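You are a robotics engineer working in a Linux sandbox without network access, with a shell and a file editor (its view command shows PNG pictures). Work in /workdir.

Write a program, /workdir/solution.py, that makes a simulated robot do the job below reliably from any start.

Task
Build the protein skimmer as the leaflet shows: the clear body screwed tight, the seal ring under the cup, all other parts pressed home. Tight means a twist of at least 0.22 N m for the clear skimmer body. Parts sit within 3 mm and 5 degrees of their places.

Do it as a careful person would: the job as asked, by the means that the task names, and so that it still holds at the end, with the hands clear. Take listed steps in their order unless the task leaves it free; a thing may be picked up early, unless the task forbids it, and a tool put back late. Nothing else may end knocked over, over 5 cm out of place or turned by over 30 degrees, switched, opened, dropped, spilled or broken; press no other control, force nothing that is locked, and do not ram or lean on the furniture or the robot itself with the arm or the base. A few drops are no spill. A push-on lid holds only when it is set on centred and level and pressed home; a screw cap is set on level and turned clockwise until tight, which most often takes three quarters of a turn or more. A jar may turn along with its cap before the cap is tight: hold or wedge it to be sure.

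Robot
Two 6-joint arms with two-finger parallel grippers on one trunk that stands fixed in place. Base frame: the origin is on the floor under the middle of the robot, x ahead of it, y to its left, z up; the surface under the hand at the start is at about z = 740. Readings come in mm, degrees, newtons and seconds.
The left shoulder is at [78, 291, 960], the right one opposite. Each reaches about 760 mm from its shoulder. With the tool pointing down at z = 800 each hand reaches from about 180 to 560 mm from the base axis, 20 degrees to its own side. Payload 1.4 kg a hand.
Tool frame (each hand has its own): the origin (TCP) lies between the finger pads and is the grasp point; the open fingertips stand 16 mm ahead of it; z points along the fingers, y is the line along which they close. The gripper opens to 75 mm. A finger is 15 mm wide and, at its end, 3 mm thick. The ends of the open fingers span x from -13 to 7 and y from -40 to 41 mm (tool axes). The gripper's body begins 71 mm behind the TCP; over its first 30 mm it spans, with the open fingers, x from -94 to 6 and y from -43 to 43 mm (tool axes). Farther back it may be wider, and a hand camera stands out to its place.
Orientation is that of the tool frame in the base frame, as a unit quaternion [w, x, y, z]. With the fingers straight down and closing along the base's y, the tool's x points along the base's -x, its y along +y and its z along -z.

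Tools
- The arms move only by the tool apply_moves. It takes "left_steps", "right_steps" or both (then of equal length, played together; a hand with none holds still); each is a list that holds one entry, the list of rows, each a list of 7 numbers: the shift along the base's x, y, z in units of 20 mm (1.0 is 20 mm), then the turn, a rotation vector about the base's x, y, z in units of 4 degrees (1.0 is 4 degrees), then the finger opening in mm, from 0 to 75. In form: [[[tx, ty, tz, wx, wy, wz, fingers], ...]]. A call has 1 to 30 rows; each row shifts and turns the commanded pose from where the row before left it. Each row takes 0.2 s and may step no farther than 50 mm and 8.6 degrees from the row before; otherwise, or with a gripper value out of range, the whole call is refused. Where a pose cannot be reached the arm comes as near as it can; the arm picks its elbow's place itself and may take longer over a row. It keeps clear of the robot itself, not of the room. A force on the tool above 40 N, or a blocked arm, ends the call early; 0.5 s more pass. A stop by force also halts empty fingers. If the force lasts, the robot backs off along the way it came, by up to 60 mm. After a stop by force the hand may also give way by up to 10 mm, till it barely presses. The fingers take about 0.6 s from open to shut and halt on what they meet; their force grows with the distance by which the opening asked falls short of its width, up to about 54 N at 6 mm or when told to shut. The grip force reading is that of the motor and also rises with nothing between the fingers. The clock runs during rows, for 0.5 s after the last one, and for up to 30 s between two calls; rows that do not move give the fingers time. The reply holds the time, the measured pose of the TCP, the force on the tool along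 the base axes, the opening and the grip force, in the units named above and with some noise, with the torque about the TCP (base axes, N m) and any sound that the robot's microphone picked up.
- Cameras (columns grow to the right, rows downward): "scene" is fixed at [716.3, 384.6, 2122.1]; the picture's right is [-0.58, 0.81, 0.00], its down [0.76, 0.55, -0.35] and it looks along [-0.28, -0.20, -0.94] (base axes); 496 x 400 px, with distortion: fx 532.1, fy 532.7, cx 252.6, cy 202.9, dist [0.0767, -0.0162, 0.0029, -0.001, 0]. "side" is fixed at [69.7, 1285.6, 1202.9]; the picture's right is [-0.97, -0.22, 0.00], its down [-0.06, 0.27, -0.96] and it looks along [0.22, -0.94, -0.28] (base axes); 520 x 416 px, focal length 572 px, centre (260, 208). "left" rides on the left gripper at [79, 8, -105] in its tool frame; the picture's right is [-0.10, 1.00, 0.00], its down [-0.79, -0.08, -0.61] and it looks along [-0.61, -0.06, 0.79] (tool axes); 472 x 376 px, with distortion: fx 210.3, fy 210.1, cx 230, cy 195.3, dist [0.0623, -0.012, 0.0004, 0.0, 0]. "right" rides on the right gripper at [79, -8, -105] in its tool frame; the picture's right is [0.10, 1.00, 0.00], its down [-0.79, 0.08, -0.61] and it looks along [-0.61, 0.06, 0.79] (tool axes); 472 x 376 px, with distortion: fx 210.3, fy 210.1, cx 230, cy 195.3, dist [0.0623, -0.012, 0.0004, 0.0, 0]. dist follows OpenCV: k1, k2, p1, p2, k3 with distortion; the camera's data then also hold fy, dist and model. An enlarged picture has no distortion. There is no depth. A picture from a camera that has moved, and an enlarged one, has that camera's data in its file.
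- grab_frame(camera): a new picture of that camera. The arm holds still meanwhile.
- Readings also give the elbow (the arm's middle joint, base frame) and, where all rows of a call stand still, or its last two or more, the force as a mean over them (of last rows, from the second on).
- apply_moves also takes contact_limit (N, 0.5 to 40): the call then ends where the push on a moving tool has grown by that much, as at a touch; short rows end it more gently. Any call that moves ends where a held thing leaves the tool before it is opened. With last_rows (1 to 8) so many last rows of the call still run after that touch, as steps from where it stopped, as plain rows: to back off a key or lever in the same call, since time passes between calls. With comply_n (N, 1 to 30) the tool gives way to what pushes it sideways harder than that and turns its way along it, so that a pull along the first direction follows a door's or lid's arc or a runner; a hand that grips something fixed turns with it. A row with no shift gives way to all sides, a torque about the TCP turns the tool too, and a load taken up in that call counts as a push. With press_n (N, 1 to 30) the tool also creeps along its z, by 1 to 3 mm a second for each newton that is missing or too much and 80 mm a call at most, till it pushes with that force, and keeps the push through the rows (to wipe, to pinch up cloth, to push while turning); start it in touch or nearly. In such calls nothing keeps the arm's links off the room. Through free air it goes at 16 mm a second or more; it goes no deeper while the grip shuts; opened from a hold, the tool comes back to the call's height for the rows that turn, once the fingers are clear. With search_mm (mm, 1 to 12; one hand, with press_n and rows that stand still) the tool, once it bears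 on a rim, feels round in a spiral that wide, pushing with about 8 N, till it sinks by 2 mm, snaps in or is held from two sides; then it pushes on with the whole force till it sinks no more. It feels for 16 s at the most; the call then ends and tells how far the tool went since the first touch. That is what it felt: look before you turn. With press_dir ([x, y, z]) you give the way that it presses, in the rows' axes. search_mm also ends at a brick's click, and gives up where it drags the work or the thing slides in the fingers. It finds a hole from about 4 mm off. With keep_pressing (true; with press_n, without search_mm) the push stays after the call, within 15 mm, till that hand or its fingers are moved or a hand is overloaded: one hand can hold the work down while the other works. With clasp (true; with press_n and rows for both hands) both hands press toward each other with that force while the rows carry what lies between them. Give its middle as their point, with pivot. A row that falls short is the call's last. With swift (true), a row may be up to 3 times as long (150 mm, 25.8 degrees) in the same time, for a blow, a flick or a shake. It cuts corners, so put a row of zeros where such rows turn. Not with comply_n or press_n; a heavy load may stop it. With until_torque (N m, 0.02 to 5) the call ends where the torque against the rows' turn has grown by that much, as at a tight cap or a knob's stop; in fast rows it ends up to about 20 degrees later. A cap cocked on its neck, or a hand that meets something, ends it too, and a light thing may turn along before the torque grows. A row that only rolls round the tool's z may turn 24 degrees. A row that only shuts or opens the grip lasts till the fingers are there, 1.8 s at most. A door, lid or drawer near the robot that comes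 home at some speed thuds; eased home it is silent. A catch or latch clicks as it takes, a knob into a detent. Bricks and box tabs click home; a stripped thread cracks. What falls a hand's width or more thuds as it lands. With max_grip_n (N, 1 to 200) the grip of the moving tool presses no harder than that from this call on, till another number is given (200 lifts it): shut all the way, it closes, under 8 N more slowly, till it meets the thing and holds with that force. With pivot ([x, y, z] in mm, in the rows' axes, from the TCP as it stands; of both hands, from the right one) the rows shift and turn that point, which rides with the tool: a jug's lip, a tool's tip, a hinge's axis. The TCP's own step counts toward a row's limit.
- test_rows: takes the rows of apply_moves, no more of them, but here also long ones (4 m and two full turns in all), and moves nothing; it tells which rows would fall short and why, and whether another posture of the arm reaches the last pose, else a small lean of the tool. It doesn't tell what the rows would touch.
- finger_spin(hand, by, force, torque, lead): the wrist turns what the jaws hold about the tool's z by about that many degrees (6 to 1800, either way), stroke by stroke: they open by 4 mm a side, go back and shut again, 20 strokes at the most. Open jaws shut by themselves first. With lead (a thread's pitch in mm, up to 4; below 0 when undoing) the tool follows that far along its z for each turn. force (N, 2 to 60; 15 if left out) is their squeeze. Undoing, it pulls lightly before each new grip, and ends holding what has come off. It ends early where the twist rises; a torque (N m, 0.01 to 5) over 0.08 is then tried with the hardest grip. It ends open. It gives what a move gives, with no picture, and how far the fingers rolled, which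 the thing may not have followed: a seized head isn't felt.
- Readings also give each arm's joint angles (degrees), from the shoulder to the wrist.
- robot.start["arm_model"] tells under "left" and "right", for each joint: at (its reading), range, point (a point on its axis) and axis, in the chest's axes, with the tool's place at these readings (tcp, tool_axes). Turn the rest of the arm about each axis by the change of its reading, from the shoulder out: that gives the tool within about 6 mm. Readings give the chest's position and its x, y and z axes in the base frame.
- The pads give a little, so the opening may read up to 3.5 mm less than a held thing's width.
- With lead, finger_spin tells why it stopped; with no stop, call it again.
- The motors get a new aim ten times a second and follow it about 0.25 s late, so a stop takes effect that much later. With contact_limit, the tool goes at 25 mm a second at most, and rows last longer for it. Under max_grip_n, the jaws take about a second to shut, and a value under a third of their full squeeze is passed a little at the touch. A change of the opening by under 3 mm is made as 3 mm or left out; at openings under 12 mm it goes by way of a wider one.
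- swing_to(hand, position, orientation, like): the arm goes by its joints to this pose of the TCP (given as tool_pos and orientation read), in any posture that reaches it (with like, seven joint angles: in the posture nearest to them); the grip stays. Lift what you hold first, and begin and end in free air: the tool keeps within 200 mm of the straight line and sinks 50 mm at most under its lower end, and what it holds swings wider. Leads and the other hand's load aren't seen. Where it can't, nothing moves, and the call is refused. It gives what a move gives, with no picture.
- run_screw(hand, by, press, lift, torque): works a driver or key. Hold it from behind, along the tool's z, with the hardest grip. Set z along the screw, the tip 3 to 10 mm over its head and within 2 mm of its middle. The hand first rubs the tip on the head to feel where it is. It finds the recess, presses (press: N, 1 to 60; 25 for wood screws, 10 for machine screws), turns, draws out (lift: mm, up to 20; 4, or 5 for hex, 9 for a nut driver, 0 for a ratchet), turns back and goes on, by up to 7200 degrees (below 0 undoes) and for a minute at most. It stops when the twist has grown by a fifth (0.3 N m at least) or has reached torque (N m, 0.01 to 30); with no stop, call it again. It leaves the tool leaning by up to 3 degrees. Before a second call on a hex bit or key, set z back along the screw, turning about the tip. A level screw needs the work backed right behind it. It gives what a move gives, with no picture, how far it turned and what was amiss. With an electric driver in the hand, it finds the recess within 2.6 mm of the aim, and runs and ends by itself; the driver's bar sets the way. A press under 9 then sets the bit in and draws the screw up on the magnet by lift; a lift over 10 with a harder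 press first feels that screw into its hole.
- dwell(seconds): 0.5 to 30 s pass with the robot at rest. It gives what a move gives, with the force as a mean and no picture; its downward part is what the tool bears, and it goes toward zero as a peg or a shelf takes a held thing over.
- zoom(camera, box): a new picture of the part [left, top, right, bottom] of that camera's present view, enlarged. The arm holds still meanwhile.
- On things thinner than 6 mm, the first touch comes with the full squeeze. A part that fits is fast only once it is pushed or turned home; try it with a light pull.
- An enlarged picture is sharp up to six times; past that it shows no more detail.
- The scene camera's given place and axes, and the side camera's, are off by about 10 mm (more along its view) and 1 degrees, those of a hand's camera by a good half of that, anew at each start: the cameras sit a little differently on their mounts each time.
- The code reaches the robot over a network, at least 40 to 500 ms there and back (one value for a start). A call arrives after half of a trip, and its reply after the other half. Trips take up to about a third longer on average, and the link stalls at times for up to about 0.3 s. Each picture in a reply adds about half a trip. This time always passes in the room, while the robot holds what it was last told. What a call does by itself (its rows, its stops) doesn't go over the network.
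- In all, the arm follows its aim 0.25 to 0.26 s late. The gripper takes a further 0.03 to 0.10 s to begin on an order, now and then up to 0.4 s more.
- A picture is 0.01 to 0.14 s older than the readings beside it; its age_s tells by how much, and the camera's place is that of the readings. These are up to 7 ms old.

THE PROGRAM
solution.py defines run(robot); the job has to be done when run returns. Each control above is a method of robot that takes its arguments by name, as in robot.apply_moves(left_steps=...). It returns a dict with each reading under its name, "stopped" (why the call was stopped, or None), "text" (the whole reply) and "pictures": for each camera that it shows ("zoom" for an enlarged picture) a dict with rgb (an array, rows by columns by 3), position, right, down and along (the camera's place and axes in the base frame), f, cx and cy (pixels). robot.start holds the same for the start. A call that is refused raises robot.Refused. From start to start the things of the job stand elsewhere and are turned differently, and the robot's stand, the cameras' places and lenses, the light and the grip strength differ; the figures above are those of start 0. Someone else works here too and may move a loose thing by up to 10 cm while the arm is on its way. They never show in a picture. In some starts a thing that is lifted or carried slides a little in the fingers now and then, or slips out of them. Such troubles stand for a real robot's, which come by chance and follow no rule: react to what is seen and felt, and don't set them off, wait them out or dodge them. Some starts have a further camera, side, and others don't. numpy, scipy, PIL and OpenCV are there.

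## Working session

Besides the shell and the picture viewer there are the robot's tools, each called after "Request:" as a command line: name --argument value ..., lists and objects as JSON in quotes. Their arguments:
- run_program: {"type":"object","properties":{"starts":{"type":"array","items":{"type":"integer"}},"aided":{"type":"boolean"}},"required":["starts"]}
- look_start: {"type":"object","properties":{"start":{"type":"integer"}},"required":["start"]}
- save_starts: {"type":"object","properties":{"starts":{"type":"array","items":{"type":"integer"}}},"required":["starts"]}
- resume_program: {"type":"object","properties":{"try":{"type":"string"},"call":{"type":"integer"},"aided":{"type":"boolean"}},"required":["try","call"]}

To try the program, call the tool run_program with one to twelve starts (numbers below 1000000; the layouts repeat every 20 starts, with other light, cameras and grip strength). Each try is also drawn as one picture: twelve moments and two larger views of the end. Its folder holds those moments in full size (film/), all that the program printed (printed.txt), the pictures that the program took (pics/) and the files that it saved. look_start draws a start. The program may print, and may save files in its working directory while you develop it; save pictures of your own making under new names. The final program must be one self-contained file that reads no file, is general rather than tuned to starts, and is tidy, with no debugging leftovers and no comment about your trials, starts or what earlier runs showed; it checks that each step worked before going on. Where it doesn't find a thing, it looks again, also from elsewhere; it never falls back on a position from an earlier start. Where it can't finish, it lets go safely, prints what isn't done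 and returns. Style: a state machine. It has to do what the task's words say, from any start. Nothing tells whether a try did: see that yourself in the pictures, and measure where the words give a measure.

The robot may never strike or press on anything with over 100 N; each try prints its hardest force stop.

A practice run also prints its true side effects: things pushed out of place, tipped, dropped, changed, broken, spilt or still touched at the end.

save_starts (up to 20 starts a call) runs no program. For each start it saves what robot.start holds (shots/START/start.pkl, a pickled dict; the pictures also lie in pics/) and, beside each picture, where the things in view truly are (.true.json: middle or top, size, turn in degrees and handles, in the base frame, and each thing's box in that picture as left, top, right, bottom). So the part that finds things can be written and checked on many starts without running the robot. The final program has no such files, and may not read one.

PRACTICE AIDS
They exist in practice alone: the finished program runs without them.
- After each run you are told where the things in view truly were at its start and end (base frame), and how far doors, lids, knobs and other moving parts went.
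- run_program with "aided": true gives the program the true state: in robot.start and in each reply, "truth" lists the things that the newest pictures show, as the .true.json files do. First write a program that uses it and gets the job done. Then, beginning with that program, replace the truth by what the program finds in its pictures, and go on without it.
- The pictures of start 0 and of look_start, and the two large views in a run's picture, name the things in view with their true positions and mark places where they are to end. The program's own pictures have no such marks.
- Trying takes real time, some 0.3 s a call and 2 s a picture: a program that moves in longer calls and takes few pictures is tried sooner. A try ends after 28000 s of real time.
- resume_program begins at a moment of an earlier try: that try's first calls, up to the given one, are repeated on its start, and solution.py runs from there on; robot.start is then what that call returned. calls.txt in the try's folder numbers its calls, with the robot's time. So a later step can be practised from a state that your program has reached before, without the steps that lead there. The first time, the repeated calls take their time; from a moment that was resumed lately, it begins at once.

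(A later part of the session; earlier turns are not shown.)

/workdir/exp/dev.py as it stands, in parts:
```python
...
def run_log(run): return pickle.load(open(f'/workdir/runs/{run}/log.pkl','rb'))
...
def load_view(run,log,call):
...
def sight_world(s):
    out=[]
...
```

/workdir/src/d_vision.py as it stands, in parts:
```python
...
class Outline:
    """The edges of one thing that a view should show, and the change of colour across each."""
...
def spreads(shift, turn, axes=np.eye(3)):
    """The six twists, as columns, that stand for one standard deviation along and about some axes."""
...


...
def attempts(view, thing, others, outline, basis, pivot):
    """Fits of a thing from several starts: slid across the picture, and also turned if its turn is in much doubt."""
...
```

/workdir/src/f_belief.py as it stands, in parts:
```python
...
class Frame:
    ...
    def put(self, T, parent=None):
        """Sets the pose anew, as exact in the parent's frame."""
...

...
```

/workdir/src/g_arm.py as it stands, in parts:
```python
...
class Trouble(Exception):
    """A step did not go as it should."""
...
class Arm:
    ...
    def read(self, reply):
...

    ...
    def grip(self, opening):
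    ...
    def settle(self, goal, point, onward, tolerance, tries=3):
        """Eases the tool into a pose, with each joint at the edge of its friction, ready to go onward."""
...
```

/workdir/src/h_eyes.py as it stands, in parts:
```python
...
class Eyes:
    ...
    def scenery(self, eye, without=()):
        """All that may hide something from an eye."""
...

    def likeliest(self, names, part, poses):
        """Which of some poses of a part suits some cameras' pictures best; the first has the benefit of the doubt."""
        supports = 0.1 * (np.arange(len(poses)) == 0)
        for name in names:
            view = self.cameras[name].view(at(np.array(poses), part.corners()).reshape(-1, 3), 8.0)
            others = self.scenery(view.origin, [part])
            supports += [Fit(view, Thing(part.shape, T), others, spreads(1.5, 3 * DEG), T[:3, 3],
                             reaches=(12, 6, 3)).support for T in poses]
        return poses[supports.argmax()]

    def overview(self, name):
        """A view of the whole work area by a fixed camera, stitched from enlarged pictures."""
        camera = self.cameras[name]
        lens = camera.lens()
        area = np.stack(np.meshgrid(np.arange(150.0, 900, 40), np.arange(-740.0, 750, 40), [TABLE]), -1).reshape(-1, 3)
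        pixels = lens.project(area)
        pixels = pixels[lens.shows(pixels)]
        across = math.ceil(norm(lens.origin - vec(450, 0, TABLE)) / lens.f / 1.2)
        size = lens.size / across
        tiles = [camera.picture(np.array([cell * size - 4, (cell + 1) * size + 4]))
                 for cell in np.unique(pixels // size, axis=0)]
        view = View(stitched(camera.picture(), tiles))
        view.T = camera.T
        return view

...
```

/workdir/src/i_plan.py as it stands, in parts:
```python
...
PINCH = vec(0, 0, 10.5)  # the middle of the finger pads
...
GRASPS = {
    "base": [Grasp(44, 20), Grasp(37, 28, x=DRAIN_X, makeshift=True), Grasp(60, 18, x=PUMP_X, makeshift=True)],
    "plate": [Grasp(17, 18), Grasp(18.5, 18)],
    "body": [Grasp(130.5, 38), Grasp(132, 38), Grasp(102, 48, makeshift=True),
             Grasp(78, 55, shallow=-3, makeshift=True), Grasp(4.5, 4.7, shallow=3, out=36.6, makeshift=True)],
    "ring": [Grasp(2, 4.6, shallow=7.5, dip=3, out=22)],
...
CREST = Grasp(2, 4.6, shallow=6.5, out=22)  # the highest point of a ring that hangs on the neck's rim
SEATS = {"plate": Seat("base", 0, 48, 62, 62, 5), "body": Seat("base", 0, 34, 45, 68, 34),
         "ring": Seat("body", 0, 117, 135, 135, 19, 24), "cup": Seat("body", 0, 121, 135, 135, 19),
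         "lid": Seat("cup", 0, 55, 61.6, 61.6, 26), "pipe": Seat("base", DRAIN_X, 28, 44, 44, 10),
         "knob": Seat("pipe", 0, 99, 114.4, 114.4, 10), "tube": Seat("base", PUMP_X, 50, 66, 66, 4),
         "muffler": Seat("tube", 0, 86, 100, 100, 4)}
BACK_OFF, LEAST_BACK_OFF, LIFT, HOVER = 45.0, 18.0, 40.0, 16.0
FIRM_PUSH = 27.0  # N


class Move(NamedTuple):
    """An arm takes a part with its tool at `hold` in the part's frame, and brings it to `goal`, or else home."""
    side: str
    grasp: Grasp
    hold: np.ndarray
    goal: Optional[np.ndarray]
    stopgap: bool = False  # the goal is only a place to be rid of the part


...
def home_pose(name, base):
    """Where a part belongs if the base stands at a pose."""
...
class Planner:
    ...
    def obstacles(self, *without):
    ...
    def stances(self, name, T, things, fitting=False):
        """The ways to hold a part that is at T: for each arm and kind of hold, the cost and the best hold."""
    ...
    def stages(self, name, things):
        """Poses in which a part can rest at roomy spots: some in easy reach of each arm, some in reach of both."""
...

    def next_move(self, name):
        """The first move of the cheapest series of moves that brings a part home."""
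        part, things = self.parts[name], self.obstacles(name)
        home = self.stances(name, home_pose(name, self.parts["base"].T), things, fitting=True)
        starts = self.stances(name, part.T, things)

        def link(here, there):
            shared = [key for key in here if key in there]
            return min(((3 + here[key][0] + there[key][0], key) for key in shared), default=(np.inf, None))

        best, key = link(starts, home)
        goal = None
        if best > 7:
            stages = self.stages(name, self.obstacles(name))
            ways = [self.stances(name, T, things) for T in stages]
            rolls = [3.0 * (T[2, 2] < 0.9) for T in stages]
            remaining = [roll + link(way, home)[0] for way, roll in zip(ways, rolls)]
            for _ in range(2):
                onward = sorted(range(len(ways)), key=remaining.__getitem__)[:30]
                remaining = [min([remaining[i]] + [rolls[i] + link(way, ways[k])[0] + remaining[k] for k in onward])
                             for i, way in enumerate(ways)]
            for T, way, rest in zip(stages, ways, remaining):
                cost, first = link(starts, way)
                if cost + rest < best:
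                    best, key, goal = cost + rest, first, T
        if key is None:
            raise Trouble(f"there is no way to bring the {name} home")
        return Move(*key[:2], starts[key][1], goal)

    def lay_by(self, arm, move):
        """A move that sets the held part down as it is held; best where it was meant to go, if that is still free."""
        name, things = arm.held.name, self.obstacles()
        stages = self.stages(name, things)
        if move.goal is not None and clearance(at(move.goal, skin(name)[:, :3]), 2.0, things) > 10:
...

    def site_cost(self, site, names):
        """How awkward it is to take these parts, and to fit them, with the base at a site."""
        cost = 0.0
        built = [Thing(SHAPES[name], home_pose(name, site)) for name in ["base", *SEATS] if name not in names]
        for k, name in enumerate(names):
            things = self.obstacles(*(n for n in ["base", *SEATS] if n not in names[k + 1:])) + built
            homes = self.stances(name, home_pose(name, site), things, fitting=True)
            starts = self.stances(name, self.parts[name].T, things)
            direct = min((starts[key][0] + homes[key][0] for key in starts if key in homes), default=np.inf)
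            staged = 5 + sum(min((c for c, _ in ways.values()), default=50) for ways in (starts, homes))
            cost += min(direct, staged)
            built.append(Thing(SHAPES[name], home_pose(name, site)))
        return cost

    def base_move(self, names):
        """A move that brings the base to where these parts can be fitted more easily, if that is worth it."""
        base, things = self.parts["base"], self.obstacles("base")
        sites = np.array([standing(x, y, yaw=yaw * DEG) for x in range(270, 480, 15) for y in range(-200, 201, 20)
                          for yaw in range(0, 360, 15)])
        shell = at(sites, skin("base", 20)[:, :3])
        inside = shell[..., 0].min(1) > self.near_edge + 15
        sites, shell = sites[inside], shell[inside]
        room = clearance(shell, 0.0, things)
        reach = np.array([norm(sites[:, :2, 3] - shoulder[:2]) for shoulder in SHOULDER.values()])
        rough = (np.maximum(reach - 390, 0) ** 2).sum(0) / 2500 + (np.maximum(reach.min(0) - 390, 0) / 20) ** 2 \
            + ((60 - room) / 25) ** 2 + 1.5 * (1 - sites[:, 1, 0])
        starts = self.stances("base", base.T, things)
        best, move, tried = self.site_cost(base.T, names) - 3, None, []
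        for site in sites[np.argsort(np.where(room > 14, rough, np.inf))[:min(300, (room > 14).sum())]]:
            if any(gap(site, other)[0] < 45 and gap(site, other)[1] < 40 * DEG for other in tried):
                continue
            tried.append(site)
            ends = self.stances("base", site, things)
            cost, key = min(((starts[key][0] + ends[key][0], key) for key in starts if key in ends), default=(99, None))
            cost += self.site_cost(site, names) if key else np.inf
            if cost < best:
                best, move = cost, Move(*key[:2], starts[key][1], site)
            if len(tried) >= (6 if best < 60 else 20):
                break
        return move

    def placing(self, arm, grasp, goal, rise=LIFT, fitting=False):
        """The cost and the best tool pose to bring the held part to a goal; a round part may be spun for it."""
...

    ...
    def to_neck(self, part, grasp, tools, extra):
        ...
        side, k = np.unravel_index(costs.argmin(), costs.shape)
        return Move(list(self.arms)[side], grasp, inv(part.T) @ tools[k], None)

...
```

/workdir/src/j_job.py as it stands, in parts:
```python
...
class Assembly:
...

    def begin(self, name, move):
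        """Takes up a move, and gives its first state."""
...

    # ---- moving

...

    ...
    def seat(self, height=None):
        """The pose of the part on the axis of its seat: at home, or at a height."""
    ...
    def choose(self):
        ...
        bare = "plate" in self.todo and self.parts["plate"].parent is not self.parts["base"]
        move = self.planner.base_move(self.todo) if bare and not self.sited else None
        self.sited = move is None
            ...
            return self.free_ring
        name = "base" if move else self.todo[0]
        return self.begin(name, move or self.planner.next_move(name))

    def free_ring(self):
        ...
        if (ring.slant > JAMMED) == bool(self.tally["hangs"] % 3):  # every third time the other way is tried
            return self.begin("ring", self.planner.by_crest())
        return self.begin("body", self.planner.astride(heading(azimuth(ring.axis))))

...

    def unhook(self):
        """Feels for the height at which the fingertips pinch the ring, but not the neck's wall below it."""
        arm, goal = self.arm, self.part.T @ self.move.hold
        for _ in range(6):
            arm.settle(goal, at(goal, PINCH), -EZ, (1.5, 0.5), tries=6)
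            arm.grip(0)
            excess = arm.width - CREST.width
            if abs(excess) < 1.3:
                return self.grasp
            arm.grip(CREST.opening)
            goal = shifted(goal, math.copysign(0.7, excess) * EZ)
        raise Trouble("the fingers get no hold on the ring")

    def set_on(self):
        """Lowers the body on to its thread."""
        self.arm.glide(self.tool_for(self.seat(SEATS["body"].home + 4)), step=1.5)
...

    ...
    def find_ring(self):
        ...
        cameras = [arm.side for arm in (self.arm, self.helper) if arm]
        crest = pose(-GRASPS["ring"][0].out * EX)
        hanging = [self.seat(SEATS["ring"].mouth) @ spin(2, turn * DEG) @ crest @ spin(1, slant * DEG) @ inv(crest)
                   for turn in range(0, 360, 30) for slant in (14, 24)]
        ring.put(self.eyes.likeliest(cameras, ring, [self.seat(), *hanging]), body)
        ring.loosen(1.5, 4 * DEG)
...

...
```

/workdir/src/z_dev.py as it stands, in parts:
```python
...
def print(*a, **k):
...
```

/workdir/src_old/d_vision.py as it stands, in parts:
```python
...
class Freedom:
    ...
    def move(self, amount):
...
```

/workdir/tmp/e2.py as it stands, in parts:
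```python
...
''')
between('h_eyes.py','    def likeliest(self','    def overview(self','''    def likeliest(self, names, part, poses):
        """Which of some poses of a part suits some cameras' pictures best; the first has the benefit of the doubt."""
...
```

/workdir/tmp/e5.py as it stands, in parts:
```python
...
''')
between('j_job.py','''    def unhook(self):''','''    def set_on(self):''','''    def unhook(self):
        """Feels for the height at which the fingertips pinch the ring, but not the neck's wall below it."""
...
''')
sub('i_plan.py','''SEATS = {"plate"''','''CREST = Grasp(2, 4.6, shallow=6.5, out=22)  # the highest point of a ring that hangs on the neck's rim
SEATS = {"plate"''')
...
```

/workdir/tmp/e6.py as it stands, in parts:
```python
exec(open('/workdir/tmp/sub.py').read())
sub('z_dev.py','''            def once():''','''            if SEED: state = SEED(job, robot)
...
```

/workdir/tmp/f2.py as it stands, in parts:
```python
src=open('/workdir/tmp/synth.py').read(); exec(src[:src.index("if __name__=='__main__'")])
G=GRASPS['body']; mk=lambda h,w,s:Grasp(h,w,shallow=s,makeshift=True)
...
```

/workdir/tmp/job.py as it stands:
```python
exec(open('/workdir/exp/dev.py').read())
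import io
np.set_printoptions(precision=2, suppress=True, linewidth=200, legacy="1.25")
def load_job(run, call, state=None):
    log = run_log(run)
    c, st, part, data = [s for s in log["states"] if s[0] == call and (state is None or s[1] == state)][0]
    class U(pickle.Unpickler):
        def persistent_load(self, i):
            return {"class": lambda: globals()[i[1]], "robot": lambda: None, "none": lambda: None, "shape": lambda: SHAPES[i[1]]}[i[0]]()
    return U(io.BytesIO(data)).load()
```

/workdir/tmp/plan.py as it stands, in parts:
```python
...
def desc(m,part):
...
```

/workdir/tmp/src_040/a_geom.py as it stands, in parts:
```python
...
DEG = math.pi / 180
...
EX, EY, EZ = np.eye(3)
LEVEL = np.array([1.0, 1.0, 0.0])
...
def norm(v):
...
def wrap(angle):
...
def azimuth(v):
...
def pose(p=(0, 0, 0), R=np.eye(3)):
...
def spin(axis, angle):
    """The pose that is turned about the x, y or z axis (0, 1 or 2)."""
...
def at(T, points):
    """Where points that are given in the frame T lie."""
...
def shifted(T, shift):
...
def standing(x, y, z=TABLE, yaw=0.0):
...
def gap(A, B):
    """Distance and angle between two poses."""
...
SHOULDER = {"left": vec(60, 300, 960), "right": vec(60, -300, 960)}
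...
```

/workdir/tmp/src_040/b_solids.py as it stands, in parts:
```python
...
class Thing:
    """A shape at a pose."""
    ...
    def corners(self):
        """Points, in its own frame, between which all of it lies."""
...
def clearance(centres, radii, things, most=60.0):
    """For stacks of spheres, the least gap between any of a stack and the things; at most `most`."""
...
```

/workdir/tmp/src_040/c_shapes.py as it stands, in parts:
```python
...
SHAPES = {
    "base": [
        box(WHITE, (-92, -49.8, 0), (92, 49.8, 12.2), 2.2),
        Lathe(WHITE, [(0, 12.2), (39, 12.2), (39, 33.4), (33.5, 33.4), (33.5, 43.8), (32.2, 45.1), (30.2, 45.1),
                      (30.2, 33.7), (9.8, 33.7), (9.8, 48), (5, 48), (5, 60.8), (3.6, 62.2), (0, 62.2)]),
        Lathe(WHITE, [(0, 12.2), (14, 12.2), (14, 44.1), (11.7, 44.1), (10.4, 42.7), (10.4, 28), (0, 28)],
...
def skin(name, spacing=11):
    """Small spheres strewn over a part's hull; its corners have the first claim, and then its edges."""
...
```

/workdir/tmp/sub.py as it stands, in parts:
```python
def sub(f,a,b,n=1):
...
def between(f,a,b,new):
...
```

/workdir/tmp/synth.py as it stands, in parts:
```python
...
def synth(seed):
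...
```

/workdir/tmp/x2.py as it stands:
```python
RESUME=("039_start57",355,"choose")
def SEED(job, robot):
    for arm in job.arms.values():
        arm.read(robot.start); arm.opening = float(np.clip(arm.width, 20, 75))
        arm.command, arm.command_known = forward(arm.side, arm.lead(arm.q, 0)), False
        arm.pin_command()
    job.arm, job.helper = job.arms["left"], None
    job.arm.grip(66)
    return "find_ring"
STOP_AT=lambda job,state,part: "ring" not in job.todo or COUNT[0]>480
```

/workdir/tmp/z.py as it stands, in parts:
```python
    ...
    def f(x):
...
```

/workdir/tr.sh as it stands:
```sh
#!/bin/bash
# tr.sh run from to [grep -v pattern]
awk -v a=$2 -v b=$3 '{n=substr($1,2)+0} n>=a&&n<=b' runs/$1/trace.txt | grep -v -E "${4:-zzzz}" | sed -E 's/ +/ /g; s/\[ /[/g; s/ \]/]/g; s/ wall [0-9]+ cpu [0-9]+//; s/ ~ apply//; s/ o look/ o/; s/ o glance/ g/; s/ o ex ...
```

View /workdir/tmp/a.png

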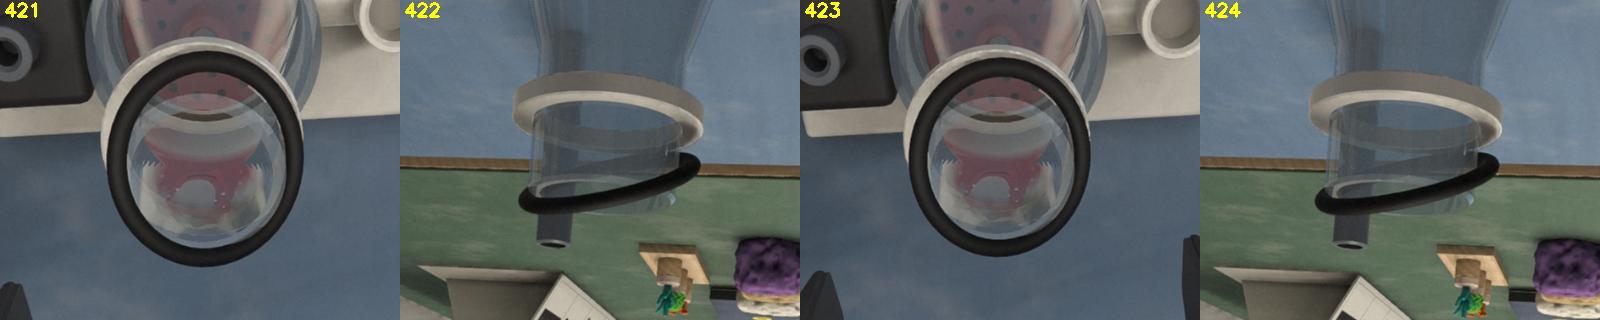

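```bash
cd /workdir && sed -n 78,95p exp/dev.py; cat runs/049_start57/pics/421_zoom.json | head -c 600; echo; ls runs/050_start57/pics/*.png | head -8; ls runs/047_start57/pics/*.png | tail -10; ls runs/040_start68/pics/*.png | wc -l
```

```text
def run_log(run): return pickle.load(open(f'/workdir/runs/{run}/log.pkl','rb'))
def load_picture(run,log,call):
    n,name,kw,rep=[c for c in log['calls'] if c[0]==call][0]
    key,p=list(rep['pictures'].items())[0]; p=dict(p)
    fs=sorted(glob.glob(f'/workdir/runs/{run}/pics/*.png'),key=lambda f:int(os.path.basename(f).split('_')[0]))
    f=fs[-sum(1 for c in log['calls'] if c[0]>=call and c[3]['pictures'])]
    p['rgb']=cv2.imread(f)[:,:,::-1].copy(); return kw['camera'],p
def start_table(run,cam,_c={}):
    if (run,cam) not in _c:
        s=run.split('start')[1]; f=sorted(glob.glob(f'/workdir/runs/*_start{s}/pics/000_{cam}.png'))[0]
        _c[run,cam]=table_colour(cv2.imread(f)[:,:,::-1].copy())
    return _c[run,cam]
def load_view(run,log,call):
    cam,p=load_picture(run,log,call); v=View(p,start_table(run,cam))
    S=[s for s in log['sights'] if s['call']==call]
    if S: v.T=S[0]['C']
    return cam,v,S
def overlay(run,log,call,scale=1.5,raw=False):
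{"position": [295.1, 89.6, 1081.3], "right": [0.3091, 0.951, -0.0146], "down": [0.7596, -0.2376, 0.6055], "along": [0.5723, -0.1982, -0.7957], "f": 939.9, "cx": 253.5, "cy": 402.0, "age_s": 0.029}
runs/050_start57/pics/421_zoom.png
runs/050_start57/pics/423_right.png
runs/050_start57/pics/424_zoom.png
runs/050_start57/pics/425_zoom.png
runs/050_start57/pics/426_zoom.png
runs/050_start57/pics/427_zoom.png
runs/050_start57/pics/428_zoom.png
runs/050_start57/pics/429_zoom.png
runs/047_start57/pics/430_zoom.png
runs/047_start57/pics/433_zoom.png
runs/047_start57/pics/434_zoom.png
runs/047_start57/pics/435_zoom.png
runs/047_start57/pics/436_zoom.png
runs/047_start57/pics/437_zoom.png
runs/047_start57/pics/438_zoom.png
runs/047_start57/pics/439_zoom.png
runs/047_start57/pics/440_zoom.png
runs/047_start57/pics/441_zoom.png
271
```

```bash
cd /workdir && sed -n 105,112p exp/dev.py; cat > tmp/rh.py <<'E'
exec(open('/workdir/tmp/job.py').read())
import time
cases=[('049_start57',368),('050_start57',368),('039_start57',354)]
for d in sorted(glob.glob('/workdir/runs/03[6-9]_*')):
    run=os.path.basename(d); log=run_log(run)
    st=[s for s in log['states'] if s[1]=='release' and s[2]=='ring']
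    if st and (len(sys.argv)>1 or run in('036_start25','036_start30','037_start23','038_start47','038_start48','038_start49','039_start58')): cases.append((run,st[0][0]+7))
for run,c in cases:
    log=run_log(run); out=[]; t=time.time()
    try:
      for k in (c,c+1):
        cam,v,S=load_view(run,log,k)
        s=[s for s in S if s['part']=='ring'][0]; v.T=s['C']
        others=sight_world(s); body=[w[1] for w in s['world'] if w[0]=='body'][0]
        crest=pose(-22*EX)
        keys=[(0,0)]+[(a,b) for a in range(0,360,30) for b in (14,25)]
        poses=[body@pose((0,0,117))]+[body@pose((0,0,135-22*math.sin(b*DEG)))@spin(2,a*DEG)@spin(1,b*DEG) for a,b in keys[1:]]
        sup=[]
        for T in poses:
            th=Thing(SHAPES['ring'],T)
            sup.append(max(f.support-f.surprise/100 for f in attempts(v,th,others,Outline(v,th,[th]+others),spreads(1.5,4*DEG),T[:3,3])))
        out.append(sup)
    except Exception as e: print(run,'err',e); continue
    out=np.array(out); o=np.argsort(-out.sum(0))
    far=[k for k in o if k!=o[0] and (k==0 or o[0]==0 or abs(wrap((keys[k][0]-keys[o[0]][0])*DEG))>1.1)][0]
    print(run,'best',keys[o[0]],out[:,o[0]],'rival',keys[far],out[:,far],'seated',out[:,0],'%.1fs'%(time.time()-t))
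E
export OMP_NUM_THREADS=1; python3 tmp/rh.py
```

```text
def sight_world(s):
    out=[]
    for n,T,w in s.get('world',[]):
        t=Thing(finger_shape(w) if n=='fingers' else SHAPES[n],T); t.name=n; out.append(t)
    return out
049_start57 best (150, 25) [0.83 0.78] rival (240, 25) [0.82 0.33] seated [0.46 0.42] 8.9s
050_start57 best (30, 25) [0.91 0.84] rival (180, 25) [0.26 0.6 ] seated [0.24 0.41] 9.3s
039_start57 best (30, 14) [0.87 0.87] rival (270, 25) [0.26 0.44] seated [0.37 0.32] 9.6s
036_start25 err list index out of range
036_start30 err list index out of range
037_start23 err list index out of range
038_start47 best (30, 14) [0.76 0.82] rival (120, 25) [0.58 0.44] seated [0.55 0.41] 7.5s
038_start48 best (0, 0) [0.77 0.76] rival (120, 14) [0.42 0.56] seated [0.77 0.76] 8.6s
038_start49 best (0, 0) [0.81 0.72] rival (240, 14) [0.51 0.42] seated [0.81 0.72] 3.1s
039_start58 best (0, 0) [0.84 0.85] rival (330, 14) [0.44 0.37] seated [0.84 0.85] 13.1s
```

```bash
cd /workdir && cat > tmp/e7.py <<'E'
exec(open('/workdir/tmp/sub.py').read())
between('h_eyes.py','    def likeliest(self','    def overview(self','''    def likeliest(self, names, part, poses):
        """Which of some poses of a part suits some cameras' pictures best."""
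        merits = np.zeros(len(poses))
        for name in names:
            view = self.cameras[name].view(at(np.array(poses), part.corners()).reshape(-1, 3), 8.0)
            others = self.scenery(view.origin, [part])
            for k, T in enumerate(poses):
                thing = Thing(part.shape, T)
                outline = Outline(view, thing, [thing] + others)
                if len(outline) > 14:
                    fits = attempts(view, thing, others, outline, spreads(1.5, 4 * DEG), T[:3, 3])
                    merits[k] += max(fit.support - fit.surprise / 100 for fit in fits)
        return poses[merits.argmax()]

''')
between('j_job.py','        crest = pose(-GRASPS','        ring.put(self.eyes','''        radius = GRASPS["ring"][0].out
        hanging = [self.seat(SEATS["ring"].mouth - radius * math.sin(slant)) @ spin(2, turn * DEG) @ spin(1, slant)
                   for turn in range(0, 360, 30) for slant in (14 * DEG, 25 * DEG)]
''')
between('j_job.py','''    def unhook(self):''','''    def set_on(self):''','''    def unhook(self):
        """Feels for the height at which the fingertips pinch the ring, but not the neck's wall below it."""
        arm, rise = self.arm, 0.0
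        for _ in range(5):
            goal = shifted(self.part.T @ self.move.hold, rise * EZ)
            arm.settle(goal, at(goal, PINCH), -EZ, (1.5, 0.5), tries=6)
            arm.grip(0)
            excess = arm.width - CREST.width
            if abs(excess) < 1.3:
                return self.grasp
            arm.grip(CREST.opening)
            rise = max(rise + math.copysign(0.6, excess), -0.4)
        raise Trouble("the fingers get no hold on the ring")

''')
E
python3 tmp/e7.py; ./dev.sh "$(cat tmp/x2.py)"
```

```text
(no output)
```

Request:
resume_program --try "042_start57" --call 368 --aided true

```text
start 57: the program ran to its end; ended at 614 s after 59 calls; force stops 0; side effects: none; picture: runs/051_start57/film.png
truly, at the start (base frame, mm): skimmer base middle [418.0, 65.0, 773.0], turned 103.0 degrees; black seal ring middle [576.0, -203.0, 761.0], turned -119.0 degrees; red bubble plate middle [467.0, 236.0, 750.0], turned 84.0 degrees; clear skimmer body middle [301.0, 326.0, 773.0], turned -163.0 degrees; collection cup middle [383.0, -429.0, 771.0], turned -46.0 degrees; red cup lid middle [280.0, -150.0, 753.0], turned 148.0 degrees; grey drain pipe middle [467.0, 390.0, 797.0], turned -65.0 degrees; red level knob middle [259.0, 91.0, 754.0], turned 97.0 degrees; blue air tube middle [537.0, -275.0, 800.0], turned -119.0 degrees; white air muffler middle [374.0, -338.0, 753.0], turned -29.0 degrees; skimmer parts holder middle [562.0, -229.0, 754.0], turned -119.0 degrees
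truly, at the end (base frame, mm): skimmer base middle [371.0, 63.0, 773.0], turned 75.0 degrees; black seal ring middle [371.0, 62.0, 893.0], turned 109.0 degrees; red bubble plate middle [371.0, 63.0, 798.0], turned 64.0 degrees; clear skimmer body middle [371.0, 63.0, 842.0], turned 139.0 degrees; collection cup middle [383.0, -429.0, 771.0], turned -46.0 degrees; red cup lid middle [280.0, -150.0, 753.0], turned 148.0 degrees; grey drain pipe middle [467.0, 390.0, 797.0], turned -65.0 degrees; red level knob middle [259.0, 91.0, 754.0], turned 97.0 degrees; blue air tube middle [534.0, -276.0, 800.0], turned -116.0 degrees; white air muffler middle [374.0, -338.0, 753.0], turned -29.0 degrees; leaflet middle [739.0, 117.0, 873.0], turned -111.0 degrees; skimmer parts holder middle [556.0, -229.0, 754.0], turned -116.0 degrees
wall 100 cpu 27 calls 414
```

```bash
cd /workdir && ./tr.sh 051_start57 360 480 | grep -v " l 8 \| o left\| o right\| r 8 " | cut -c1-130
```

```text
[360] r 15 [340.9 -85.4 979.4] F [3.9 0.5 0.9] M [-0.04 0.03 0] w 74.90 0.10 
[361] g right base 0.77/0/22/2.1; body 0.75/0/48/0.5; pipe 0.81/0/23/0.8; ring 0.39/0/61/0.3; knob 0.84/0/24/0.7
[364] x left ring 0.88/6/478/2.7
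[365] x right ring 0.84/6/245/2.8
[365] truth [370, 65, 904] 29 -25 [886, 922] base [371, 63, 773] 75 0
[365] == inspect ring left [1.66 11.04 28.89]
[369] truth [370, 65, 904] 29 -25 [886, 922] base [371, 63, 773] 75 0
[369] == choose ring left [1.49 11.38 28.95]
[369] truth [370, 65, 904] 29 -25 [886, 922] base [371, 63, 773] 75 0
[369] == free_ring ring left [1.49 11.38 28.95]
[369] == reach ring left [1.49 11.38 28.95]
[370] r 15 [152.1 -517.2 1020.4] F [0.6 3.7 -3.4] M [-0.02 -0.06 -0.05] w 74.90 0 
[371] l 19 [380.8 45.7 970] F [3.1 -3.7 1.3] M [0.03 0 0] w 21.70 0  m [1.49 11.38 28.95]
[376] == close_in ring left [1.5 11.37 29.07]
[378] truth [370, 65, 904] 29 -25 [886, 922] base [371, 63, 773] 75 0
[378] == unhook ring left [1.5 11.37 29.08]
[380] l 2 [375.7 42.6 930] F [0.7 1 1.5] M [0.04 0.07 -0.02] w 4.20 59.30  m [1.5 11.37 29.08]
[380] truth [370, 65, 904] 29 -24 [886, 922] base [371, 63, 773] 75 0
[380] == grasp ring left [1.5 11.37 29.08]
[381] l 2 [375.7 42.6 930] F [1.5 0.2 1.9] M [0.02 0.06 -0.01] w 4.20 59.40  m [1.5 11.37 29.08]
[383] truth [367, 67, 940] 28 -24 [923, 958] base [371, 63, 773] 75 0
[383] == line_up ring left [5.93 47.94 28.01]
[384] l 22 [376.6 89.1 967.4] F [-1.5 -0.2 0] M [0.07 -0.01 -0.03] w 4.20 59.30 
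[387] r 21 [312 18.4 970.7] F [-1.4 -1.2 0] M [-0.01 0.04 0.1] w 74.90 0 
[388] g right base 0.88/0/20/1.8; body 0.96/0/47/0.3; ring 0.85/0/68/0.2; pipe 0.87/0/40/0.8; 
[403] truth [371, 63, 911] 0 113 [909, 913] base [371, 63, 773] 75 0
[403] == release ring left [0.03 18.6 0.31]
[404] l 2 [379.2 86.5 924.7] F [-0.3 1.2 0.2] M [0.02 0.04 -0.01] w 21.30 0  m [0.03 18.6 0.31]
[405] truth [371, 62, 893] 0 109 [891, 895] base [371, 63, 773] 75 0
[405] == find_ring ring left [0.03 18.6 0.31]
[409] x left ring 0.81/0/416/0.4
[410] x right ring 0.85/2/439/0.8
[410] truth [371, 62, 893] 0 109 [891, 895] base [371, 63, 773] 75 0
[410] == inspect ring left [0.31 -0.05 0.37]
[414] truth [371, 62, 893] 0 109 [891, 895] base [371, 63, 773] 75 0
[414] == choose ring left [0.32 -0.11 0.22]
```

```bash
cd /workdir && cat tmp/synth.py; export OMP_NUM_THREADS=1; (python3 tmp/synth.py 1012 1032 4 > tmp/s0.txt &  python3 tmp/synth.py 1052 124 > tmp/s1.txt; wait); cat tmp/s0.txt tmp/s1.txt
```

```text
src=open('/workdir/tmp/plan.py').read(); exec(src[:src.index("if __name__")])
L=[pickle.load(open(f'tmp/lay{s}.pkl','rb')) for s in range(20)]; ERR=pickle.load(open('tmp/errs.pkl','rb'))
def synth(seed):
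    rng=np.random.default_rng(seed); parts,arms,P=setup(seed%20); edge=P.near_edge
    for k,a in arms.items():
        a.linkage.errors[:16]=ERR[rng.integers(len(ERR))][k][:16]; a.linkage.advance(a.q)
    if seed>=1000: return parts,arms,P,rng
    placed=[parts['leaflet']]
    for n in ('base','holder','body','cup','lid','plate','pipe','knob','muffler'):
        while True:
            f,e=L[rng.integers(20)]; spot=at(f[n],middle(n))[:2]+(edge-e,0)+rng.uniform(-25,25,2)
            T=resting(n,RESTS[n][0],(rng.uniform(-122,-55) if n=='holder' else rng.uniform(0,360))*DEG,spot); sk=at(T,skin(n)[:,:3])
            if sk[:,0].min()>edge+25 and clearance(sk,0.,placed)>28: break
        parts[n].stand(T,1,DEG); placed.append(parts[n])
    for n,p in IN_HOLDER.items(): parts[n].put(parts['holder'].T@pose(p))
    return parts,arms,P,rng
if __name__=='__main__':
  for s in map(int,sys.argv[1:]):
    parts,arms,P,rng=synth(s); names=list(SEATS)
    m=P.base_move(names); out=['edge %d cost %.0f'%(P.near_edge,P.cost)]
    if m:
        out.append(desc(m,parts['base'])+'->(%d,%d,%d)'%(*m.goal[:2,3],azimuth(m.goal[:3,0])/DEG))
        parts['base'].put(shifted(m.goal,rng.normal(0,2.5,3)*LEVEL)@spin(2,rng.normal(0,1.5)*DEG))
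    for n in names:
        o=n+':'
        for k in range(6):
            try: m=P.next_move(n)
            except Trouble as e: o+='FAIL'; break
            o+=desc(m,parts[n])+('>' if m.goal is not None else '')
            if m.goal is None: break
            parts[n].put(m.goal)
        else: o+='FAILloop'
        parts[n].put(home_pose(n,parts['base'].T)); out.append(o)
    print(s,*out,flush=True)
1012 edge 264 cost 0 plate:L30 body:FAIL ring:L40 cup:R10>L40 lid:R0>L40 pipe:L40 knob:L30 tube:R50 muffler:R100>L50
1032 edge 264 cost 0 plate:L30 body:FAIL ring:L30 cup:R10>L40 lid:R0>L40 pipe:L40 knob:L20 tube:R50 muffler:R100>R50
4 edge 316 cost 0 plate:L30 body:FAIL ring:R40 cup:R40 lid:L40 pipe:L20 knob:L40 tube:FAIL muffler:R110>L50
1052 edge 264 cost 0 plate:L30 body:FAIL ring:L40 cup:R10>L40 lid:R0>L40 pipe:L40 knob:L10 tube:R50 muffler:R110>R50
124 edge 316 cost 0 L0->(390,60,90) plate:L0 body:FAIL ring:R40 cup:R20 lid:R20 pipe:L10 knob:L20 tube:R40 muffler:R110>R40
```

```bash
cd /workdir && cat > tmp/map.py <<'E'
src=open('/workdir/tmp/synth.py').read(); exec(src[:src.rindex("if __name__")])
ims=[]
for s in map(int,sys.argv[1:]):
    parts,arms,P,rng=synth(s); im=np.full((420,760,3),255,np.uint8)
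    px=lambda p:np.c_[380-p[:,1]*.7,(720-p[:,0])*.7].astype(np.int32)
    for n,p in parts.items():
        h=cv2.convexHull(px(at(p.T,p.corners()))); cv2.polylines(im,[h],True,(0,0,0)); cv2.putText(im,n,tuple(map(int,h.mean(0)[0])),0,.4,(200,0,0))
    cv2.polylines(im,[px(np.array([(P.near_edge,-600),(P.near_edge,600)]))],False,(0,0,255))
    for sh in SHOULDER.values():
        for r in (390,450): cv2.circle(im,tuple(map(int,px(sh[None])[0])),int(r*.7),(0,180,0))
    things=P.obstacles('base')
    sites=np.array([standing(x,y,yaw=yaw*DEG) for x in range(270,520,10) for y in range(-400,401,10) for yaw in range(0,360,15)])
    shell=at(sites,skin('base',20)[:,:3]); ins=shell[...,0].min(1)>P.near_edge+15
    sites,shell=sites[ins],shell[ins]; room=np.concatenate([clearance(shell[i:i+2000],0.,things) for i in range(0,len(shell),2000)])
    for lim,c in ((7,(255,200,0)),(14,(255,0,255))):
        for p in px(sites[room>lim][:,:2,3]): cv2.circle(im,tuple(map(int,p)),2,c,-1)
    cv2.putText(im,str(s),(5,15),0,.5,(0,0,0)); ims.append(im)
cv2.imwrite('/workdir/tmp/a.png',np.vstack([np.hstack(ims[i:i+2]) for i in range(0,len(ims),2)]))
E
export OMP_NUM_THREADS=1; python3 tmp/map.py 1012 4 124 1003; grep -h "base" runs/040_start72/printed.txt; ls runs/040_start72 | head
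```

```text
calls.txt
film
film.png
pics
printed.txt
solution.py
```

View /workdir/tmp/a.png

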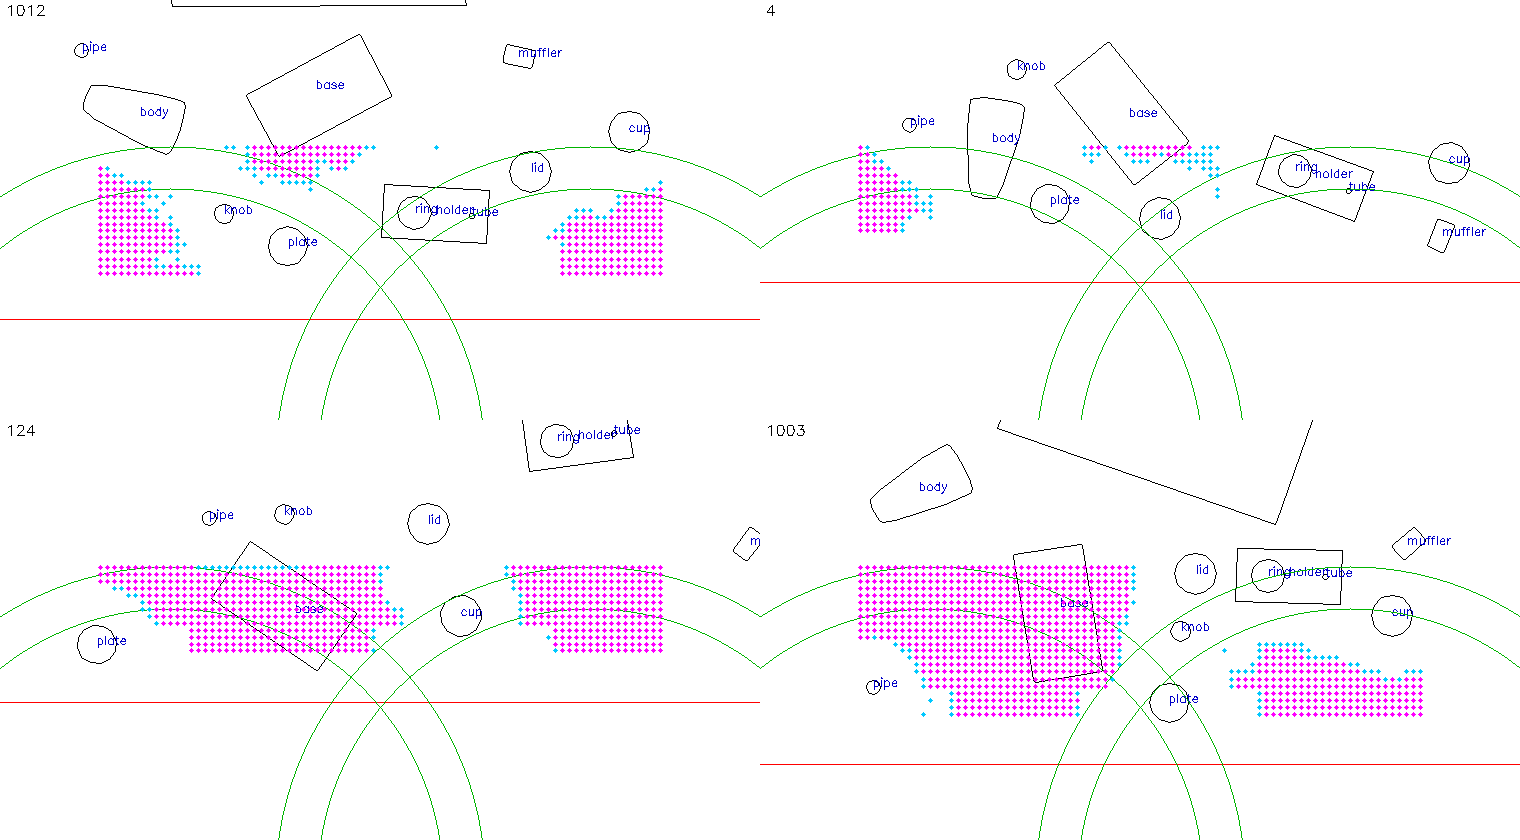

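```bash
cd /workdir && cat > tmp/e8.py <<'E'
exec(open('/workdir/tmp/sub.py').read())
sub('i_plan.py','''    side: str
    grasp: Grasp
''','''    name: str
    side: str
    grasp: Grasp
''')
sub('i_plan.py','''FIRM_PUSH = 27.0  # N
''','''FIRM_PUSH = 27.0  # N
HOPELESS = 50.0  # the cost of a part that can't be taken or can't be fitted
HANDY = ("plate", "lid", "knob", "cup")  # parts that are easily moved out of the way
''')
between('i_plan.py','    def next_move(self, name):','        def link(here, there):','''    def next_move(self, name, site=None):
        """The first move of the cheapest series that brings a part home; or out of the way of the base's next site."""
        part, things = self.parts[name], self.obstacles(name)
        starts = self.stances(name, part.T, things)
        if site is not None:
            things.append(Thing(SHAPES["base"], site))
        home = self.stances(name, home_pose(name, self.parts["base"].T if site is None else site), things, fitting=True)

''')
sub('i_plan.py','''        best, key = link(starts, home)
''','''        best, key = link(starts, home if site is None else {})
''')
sub('i_plan.py','stages = self.stages(name, self.obstacles(name))','stages = self.stages(name, things)')
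sub('i_plan.py','return Move(*key[:2], starts[key][1], goal)','return Move(name, *key[:2], starts[key][1], goal)')
sub('i_plan.py','return Move(list(self.arms)[side], grasp','return Move(part.name, list(self.arms)[side], grasp')
between('i_plan.py','    def site_cost(self','    def placing(self','''    def site_cost(self, site, names):
        """How awkward it is to take these parts, and to fit them, with the base at a site."""
        cost, built = 0.0, [Thing(SHAPES["base"], site)]
        for k, name in enumerate(names):
            things = self.obstacles(*(n for n in ["base", *SEATS] if n not in names[k + 1:])) + built
            homes = self.stances(name, home_pose(name, site), things, fitting=True)
            starts = self.stances(name, self.parts[name].T, things)
            direct = min((starts[key][0] + homes[key][0] for key in starts if key in homes), default=np.inf)
            staged = 5 + sum(min((c for c, _ in ways.values()), default=HOPELESS) for ways in (starts, homes))
            cost += min(direct, staged)
            built.append(Thing(SHAPES[name], home_pose(name, site)))
        return cost

    def best_site(self, aside=()):
        """The least cost of the job, were some parts out of the way, and the base's move for that, if it needs one."""
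        base, things = self.parts["base"], self.obstacles("base", *aside)
        names = [name for name in SEATS if name not in aside and self.parts[name].known]
        sites = np.array([standing(x, y, yaw=yaw * DEG) for x in range(270, 480, 15) for y in range(-200, 201, 20)
                          for yaw in range(0, 360, 15)])
        shell = at(sites, skin("base", 20)[:, :3])
        inside = shell[..., 0].min(1) > self.near_edge + 15
        sites, shell = sites[inside], shell[inside]
        room = clearance(shell, 0.0, things)
        reach = np.array([norm(sites[:, :2, 3] - shoulder[:2]) for shoulder in SHOULDER.values()])
        rough = (np.maximum(reach - 390, 0) ** 2).sum(0) / 2500 + (np.maximum(reach.min(0) - 390, 0) / 20) ** 2 \\
            + ((60 - room) / 25) ** 2 + 1.5 * (1 - sites[:, 1, 0])
        starts = self.stances("base", base.T, things)
        best, move, tried = self.site_cost(base.T, names) - 3, None, []
        for site in sites[np.argsort(np.where(room > 14, rough, np.inf))[:min(300, (room > 14).sum())]]:
            if any(gap(site, other)[0] < 45 and gap(site, other)[1] < 40 * DEG for other in tried):
                continue
            tried.append(site)
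            ends = self.stances("base", site, things)
            cost, key = min(((starts[key][0] + ends[key][0], key) for key in starts if key in ends), default=(0, None))
            cost += self.site_cost(site, names) if key else np.inf
            if cost < best:
                best, move = cost, Move("base", *key[:2], starts[key][1], site)
            if len(tried) >= (6 if best < HOPELESS + 10 else 20):
                break
        return best, move

    def siting_move(self):
        """The next move toward having the base where the parts are easy to fit, if one is worth it."""
        cost, move = self.best_site()
        if cost > HOPELESS + 10:
            lesser, wish = self.best_site(HANDY)
            if wish and lesser < cost - 30:
                shell = at(wish.goal, skin("base", 20)[:, :3])
                for name in HANDY:
                    if self.parts[name].known and clearance(shell, 0.0, [self.parts[name]]) < 20:
                        return self.next_move(name, wish.goal)
        return move

''')
between('j_job.py','    def begin(self, name, move):','    # ---- moving','''    def begin(self, move):
        """Takes up a move, and gives its first state."""
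        self.move, self.part, self.arm, self.helper = move, self.parts[move.name], self.arms[move.side], None
        return self.reach

''')
sub('j_job.py','self.planner.base_move(self.todo)','self.planner.siting_move()')
sub('j_job.py','''        name = "base" if move else self.todo[0]
        return self.begin(name, move or self.planner.next_move(name))
''','''        return self.begin(move or self.planner.next_move(self.todo[0]))
''')
sub('j_job.py','self.begin("ring", ','self.begin(')
sub('j_job.py','self.begin("body", ','self.begin(')
s=open('/workdir/tmp/synth.py').read()
i=s.index("    m=P.base_move(names)"); j=s.index("    for n in names:")
s=s[:i]+'''    out=['edge %d'%P.near_edge]; bs=P.best_site
    def logged(*a):
        r=bs(*a); out.append('c%.0f'%r[0]); return r
    P.best_site=logged
    for k in range(6):
        m=P.siting_move()
        if not m: break
        out.append(m.name+':'+desc(m,parts[m.name])+'->(%d,%d,%d)'%(*m.goal[:2,3],azimuth(m.goal[:3,0])/DEG))
        parts[m.name].put(shifted(m.goal,rng.normal(0,2.5,3)*LEVEL)@spin(2,rng.normal(0,1.5)*DEG))
        if m.name=='base': break
'''+s[j:]
open('/workdir/tmp/synth.py','w').write(s)
E
python3 tmp/e8.py; export OMP_NUM_THREADS=1; time (python3 tmp/synth.py 1012 4 $(seq 1000 1009) > tmp/s0.txt &  python3 tmp/synth.py 1052 1032 1010 1011 $(seq 1013 1019) > tmp/s1.txt; wait); cat tmp/s0.txt tmp/s1.txt
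```

```text
1012 edge 264 c113 c25 plate:L0->(319,-25,0) c35 base:L20m37->(330,120,90) plate:L0 body:L100>L60>L0 ring:L10 cup:R30 lid:R30 pipe:L40 knob:L0 tube:R0 muffler:R100>R40
4 edge 316 c108 c19 lid:R0->(371,-200,0) c30 base:R20m37->(390,-40,90) plate:L0 body:FAIL ring:R10 cup:R10 lid:R20 pipe:L10 knob:L30 tube:R0 muffler:R70>R40
1000 edge 144 c20 plate:L0 body:L70>L0 ring:R10 cup:R10 lid:R20 pipe:L10 knob:L0 tube:R0 muffler:R90>R40
1001 edge 248 c26 base:R0->(360,-20,119) plate:L20 body:R70>R0 ring:R0 cup:R10 lid:R20 pipe:L10 knob:L30 tube:R0 muffler:L40>L20
1002 edge 184 c23 plate:L0 body:L120>L60>L0 ring:R10 cup:R10 lid:R20 pipe:L10 knob:L0 tube:R10 muffler:R50>L0
1003 edge 228 c26 base:L0->(300,120,90) plate:L0 body:L60>L0 ring:R20 cup:R20 lid:R20 pipe:L10 knob:L0 tube:R0 muffler:R50
1004 edge 316 c32 base:R0->(390,-80,90) plate:R0 body:R60>R0 ring:R20 cup:R40 lid:R40 pipe:L10 knob:L10 tube:R10 muffler:R50
1005 edge 188 c23 base:L0->(330,120,75) plate:L0 body:L70>L0 ring:R10 cup:R20 lid:L10 pipe:L10 knob:L10 tube:R10 muffler:R40
1006 edge 212 c22 plate:L0 body:L80>L0 ring:R20 cup:R10 lid:R20 pipe:L10 knob:L10 tube:R10 muffler:R40>R0
1007 edge 256 c24 base:R10->(330,-200,90) plate:R10 body:L120>R50>R0 ring:R10 cup:R0 lid:R10 pipe:L40 knob:R0 tube:R0 muffler:R50
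1008 edge 188 c23 base:L0->(375,-60,165) plate:R0 body:L50>R30>R0 ring:R0 cup:R20 lid:R20 pipe:L0 knob:L0 tube:R0 muffler:R40
1009 edge 160 c24 plate:L0 body:L110>R50>R0 ring:R0 cup:R10 lid:R10 pipe:L30 knob:R10 tube:R0 muffler:R50>R0
1052 edge 264 c112 c24 plate:L0->(369,375,0) c35 base:L20m37->(330,120,90) plate:L0 body:L100>L60>L0 ring:L10 cup:R30 lid:R30 pipe:L40 knob:L0 tube:R0 muffler:R100>L40>L0
1032 edge 264 c111 c24 plate:L0->(319,-25,0) c35 base:L10m37->(330,120,90) plate:L0 body:L100>L60>L0 ring:L0 cup:R30 lid:R30 pipe:L40 knob:L0 tube:R0 muffler:R100>L40>L0
1010 edge 156 c23 base:L0->(300,-60,75) plate:R20 body:L70>R0 ring:R0 cup:R10 lid:R20 pipe:L10 knob:L0 tube:R10 muffler:R90>R40
1011 edge 248 c27 base:L0->(315,40,90) plate:L0 body:L70>L0 ring:R10 cup:R10 lid:R30 pipe:L10 knob:L30 tube:R0 muffler:R40
1013 edge 240 c22 base:L0->(315,-60,90) plate:L20 body:R50>R0 ring:R0 cup:R0 lid:R10 pipe:L10 knob:L0 tube:R0 muffler:R50
1014 edge 216 c17 plate:L0 body:L60>R0 ring:R0 cup:R10 lid:R10 pipe:L10 knob:R10 tube:R0 muffler:R40
1015 edge 276 c26 base:R0->(345,-80,90) plate:L0 body:R70>R0 ring:R30 cup:R10 lid:R10 pipe:L10 knob:R0 tube:R20 muffler:R100>R40
1016 edge 196 c23 base:L0->(315,100,75) plate:L0 body:L50>L0 ring:R10 cup:R20 lid:R20 pipe:L10 knob:L0 tube:R10 muffler:R40
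1017 edge 204 c27 base:L0->(345,-40,119) plate:L0 body:L100m102>R60>R0 ring:R20 cup:R10 lid:L20 pipe:L10 knob:R0 tube:R0 muffler:R90>R40
1018 edge 300 c37 base:L10->(450,100,119) plate:L0 body:L60>L0 ring:R30 cup:R40 lid:L20 pipe:L10 knob:L30 tube:R30 muffler:R90>R40
1019 edge 300 c42 base:L10->(375,-40,90) plate:L0 body:L130m78>R60>R0 ring:R40 cup:R10 lid:L20 pipe:L10 knob:L40 tube:R30 muffler:R90>R40
real	3m0.977s
user	5m51.260s
sys	0m1.242s
```

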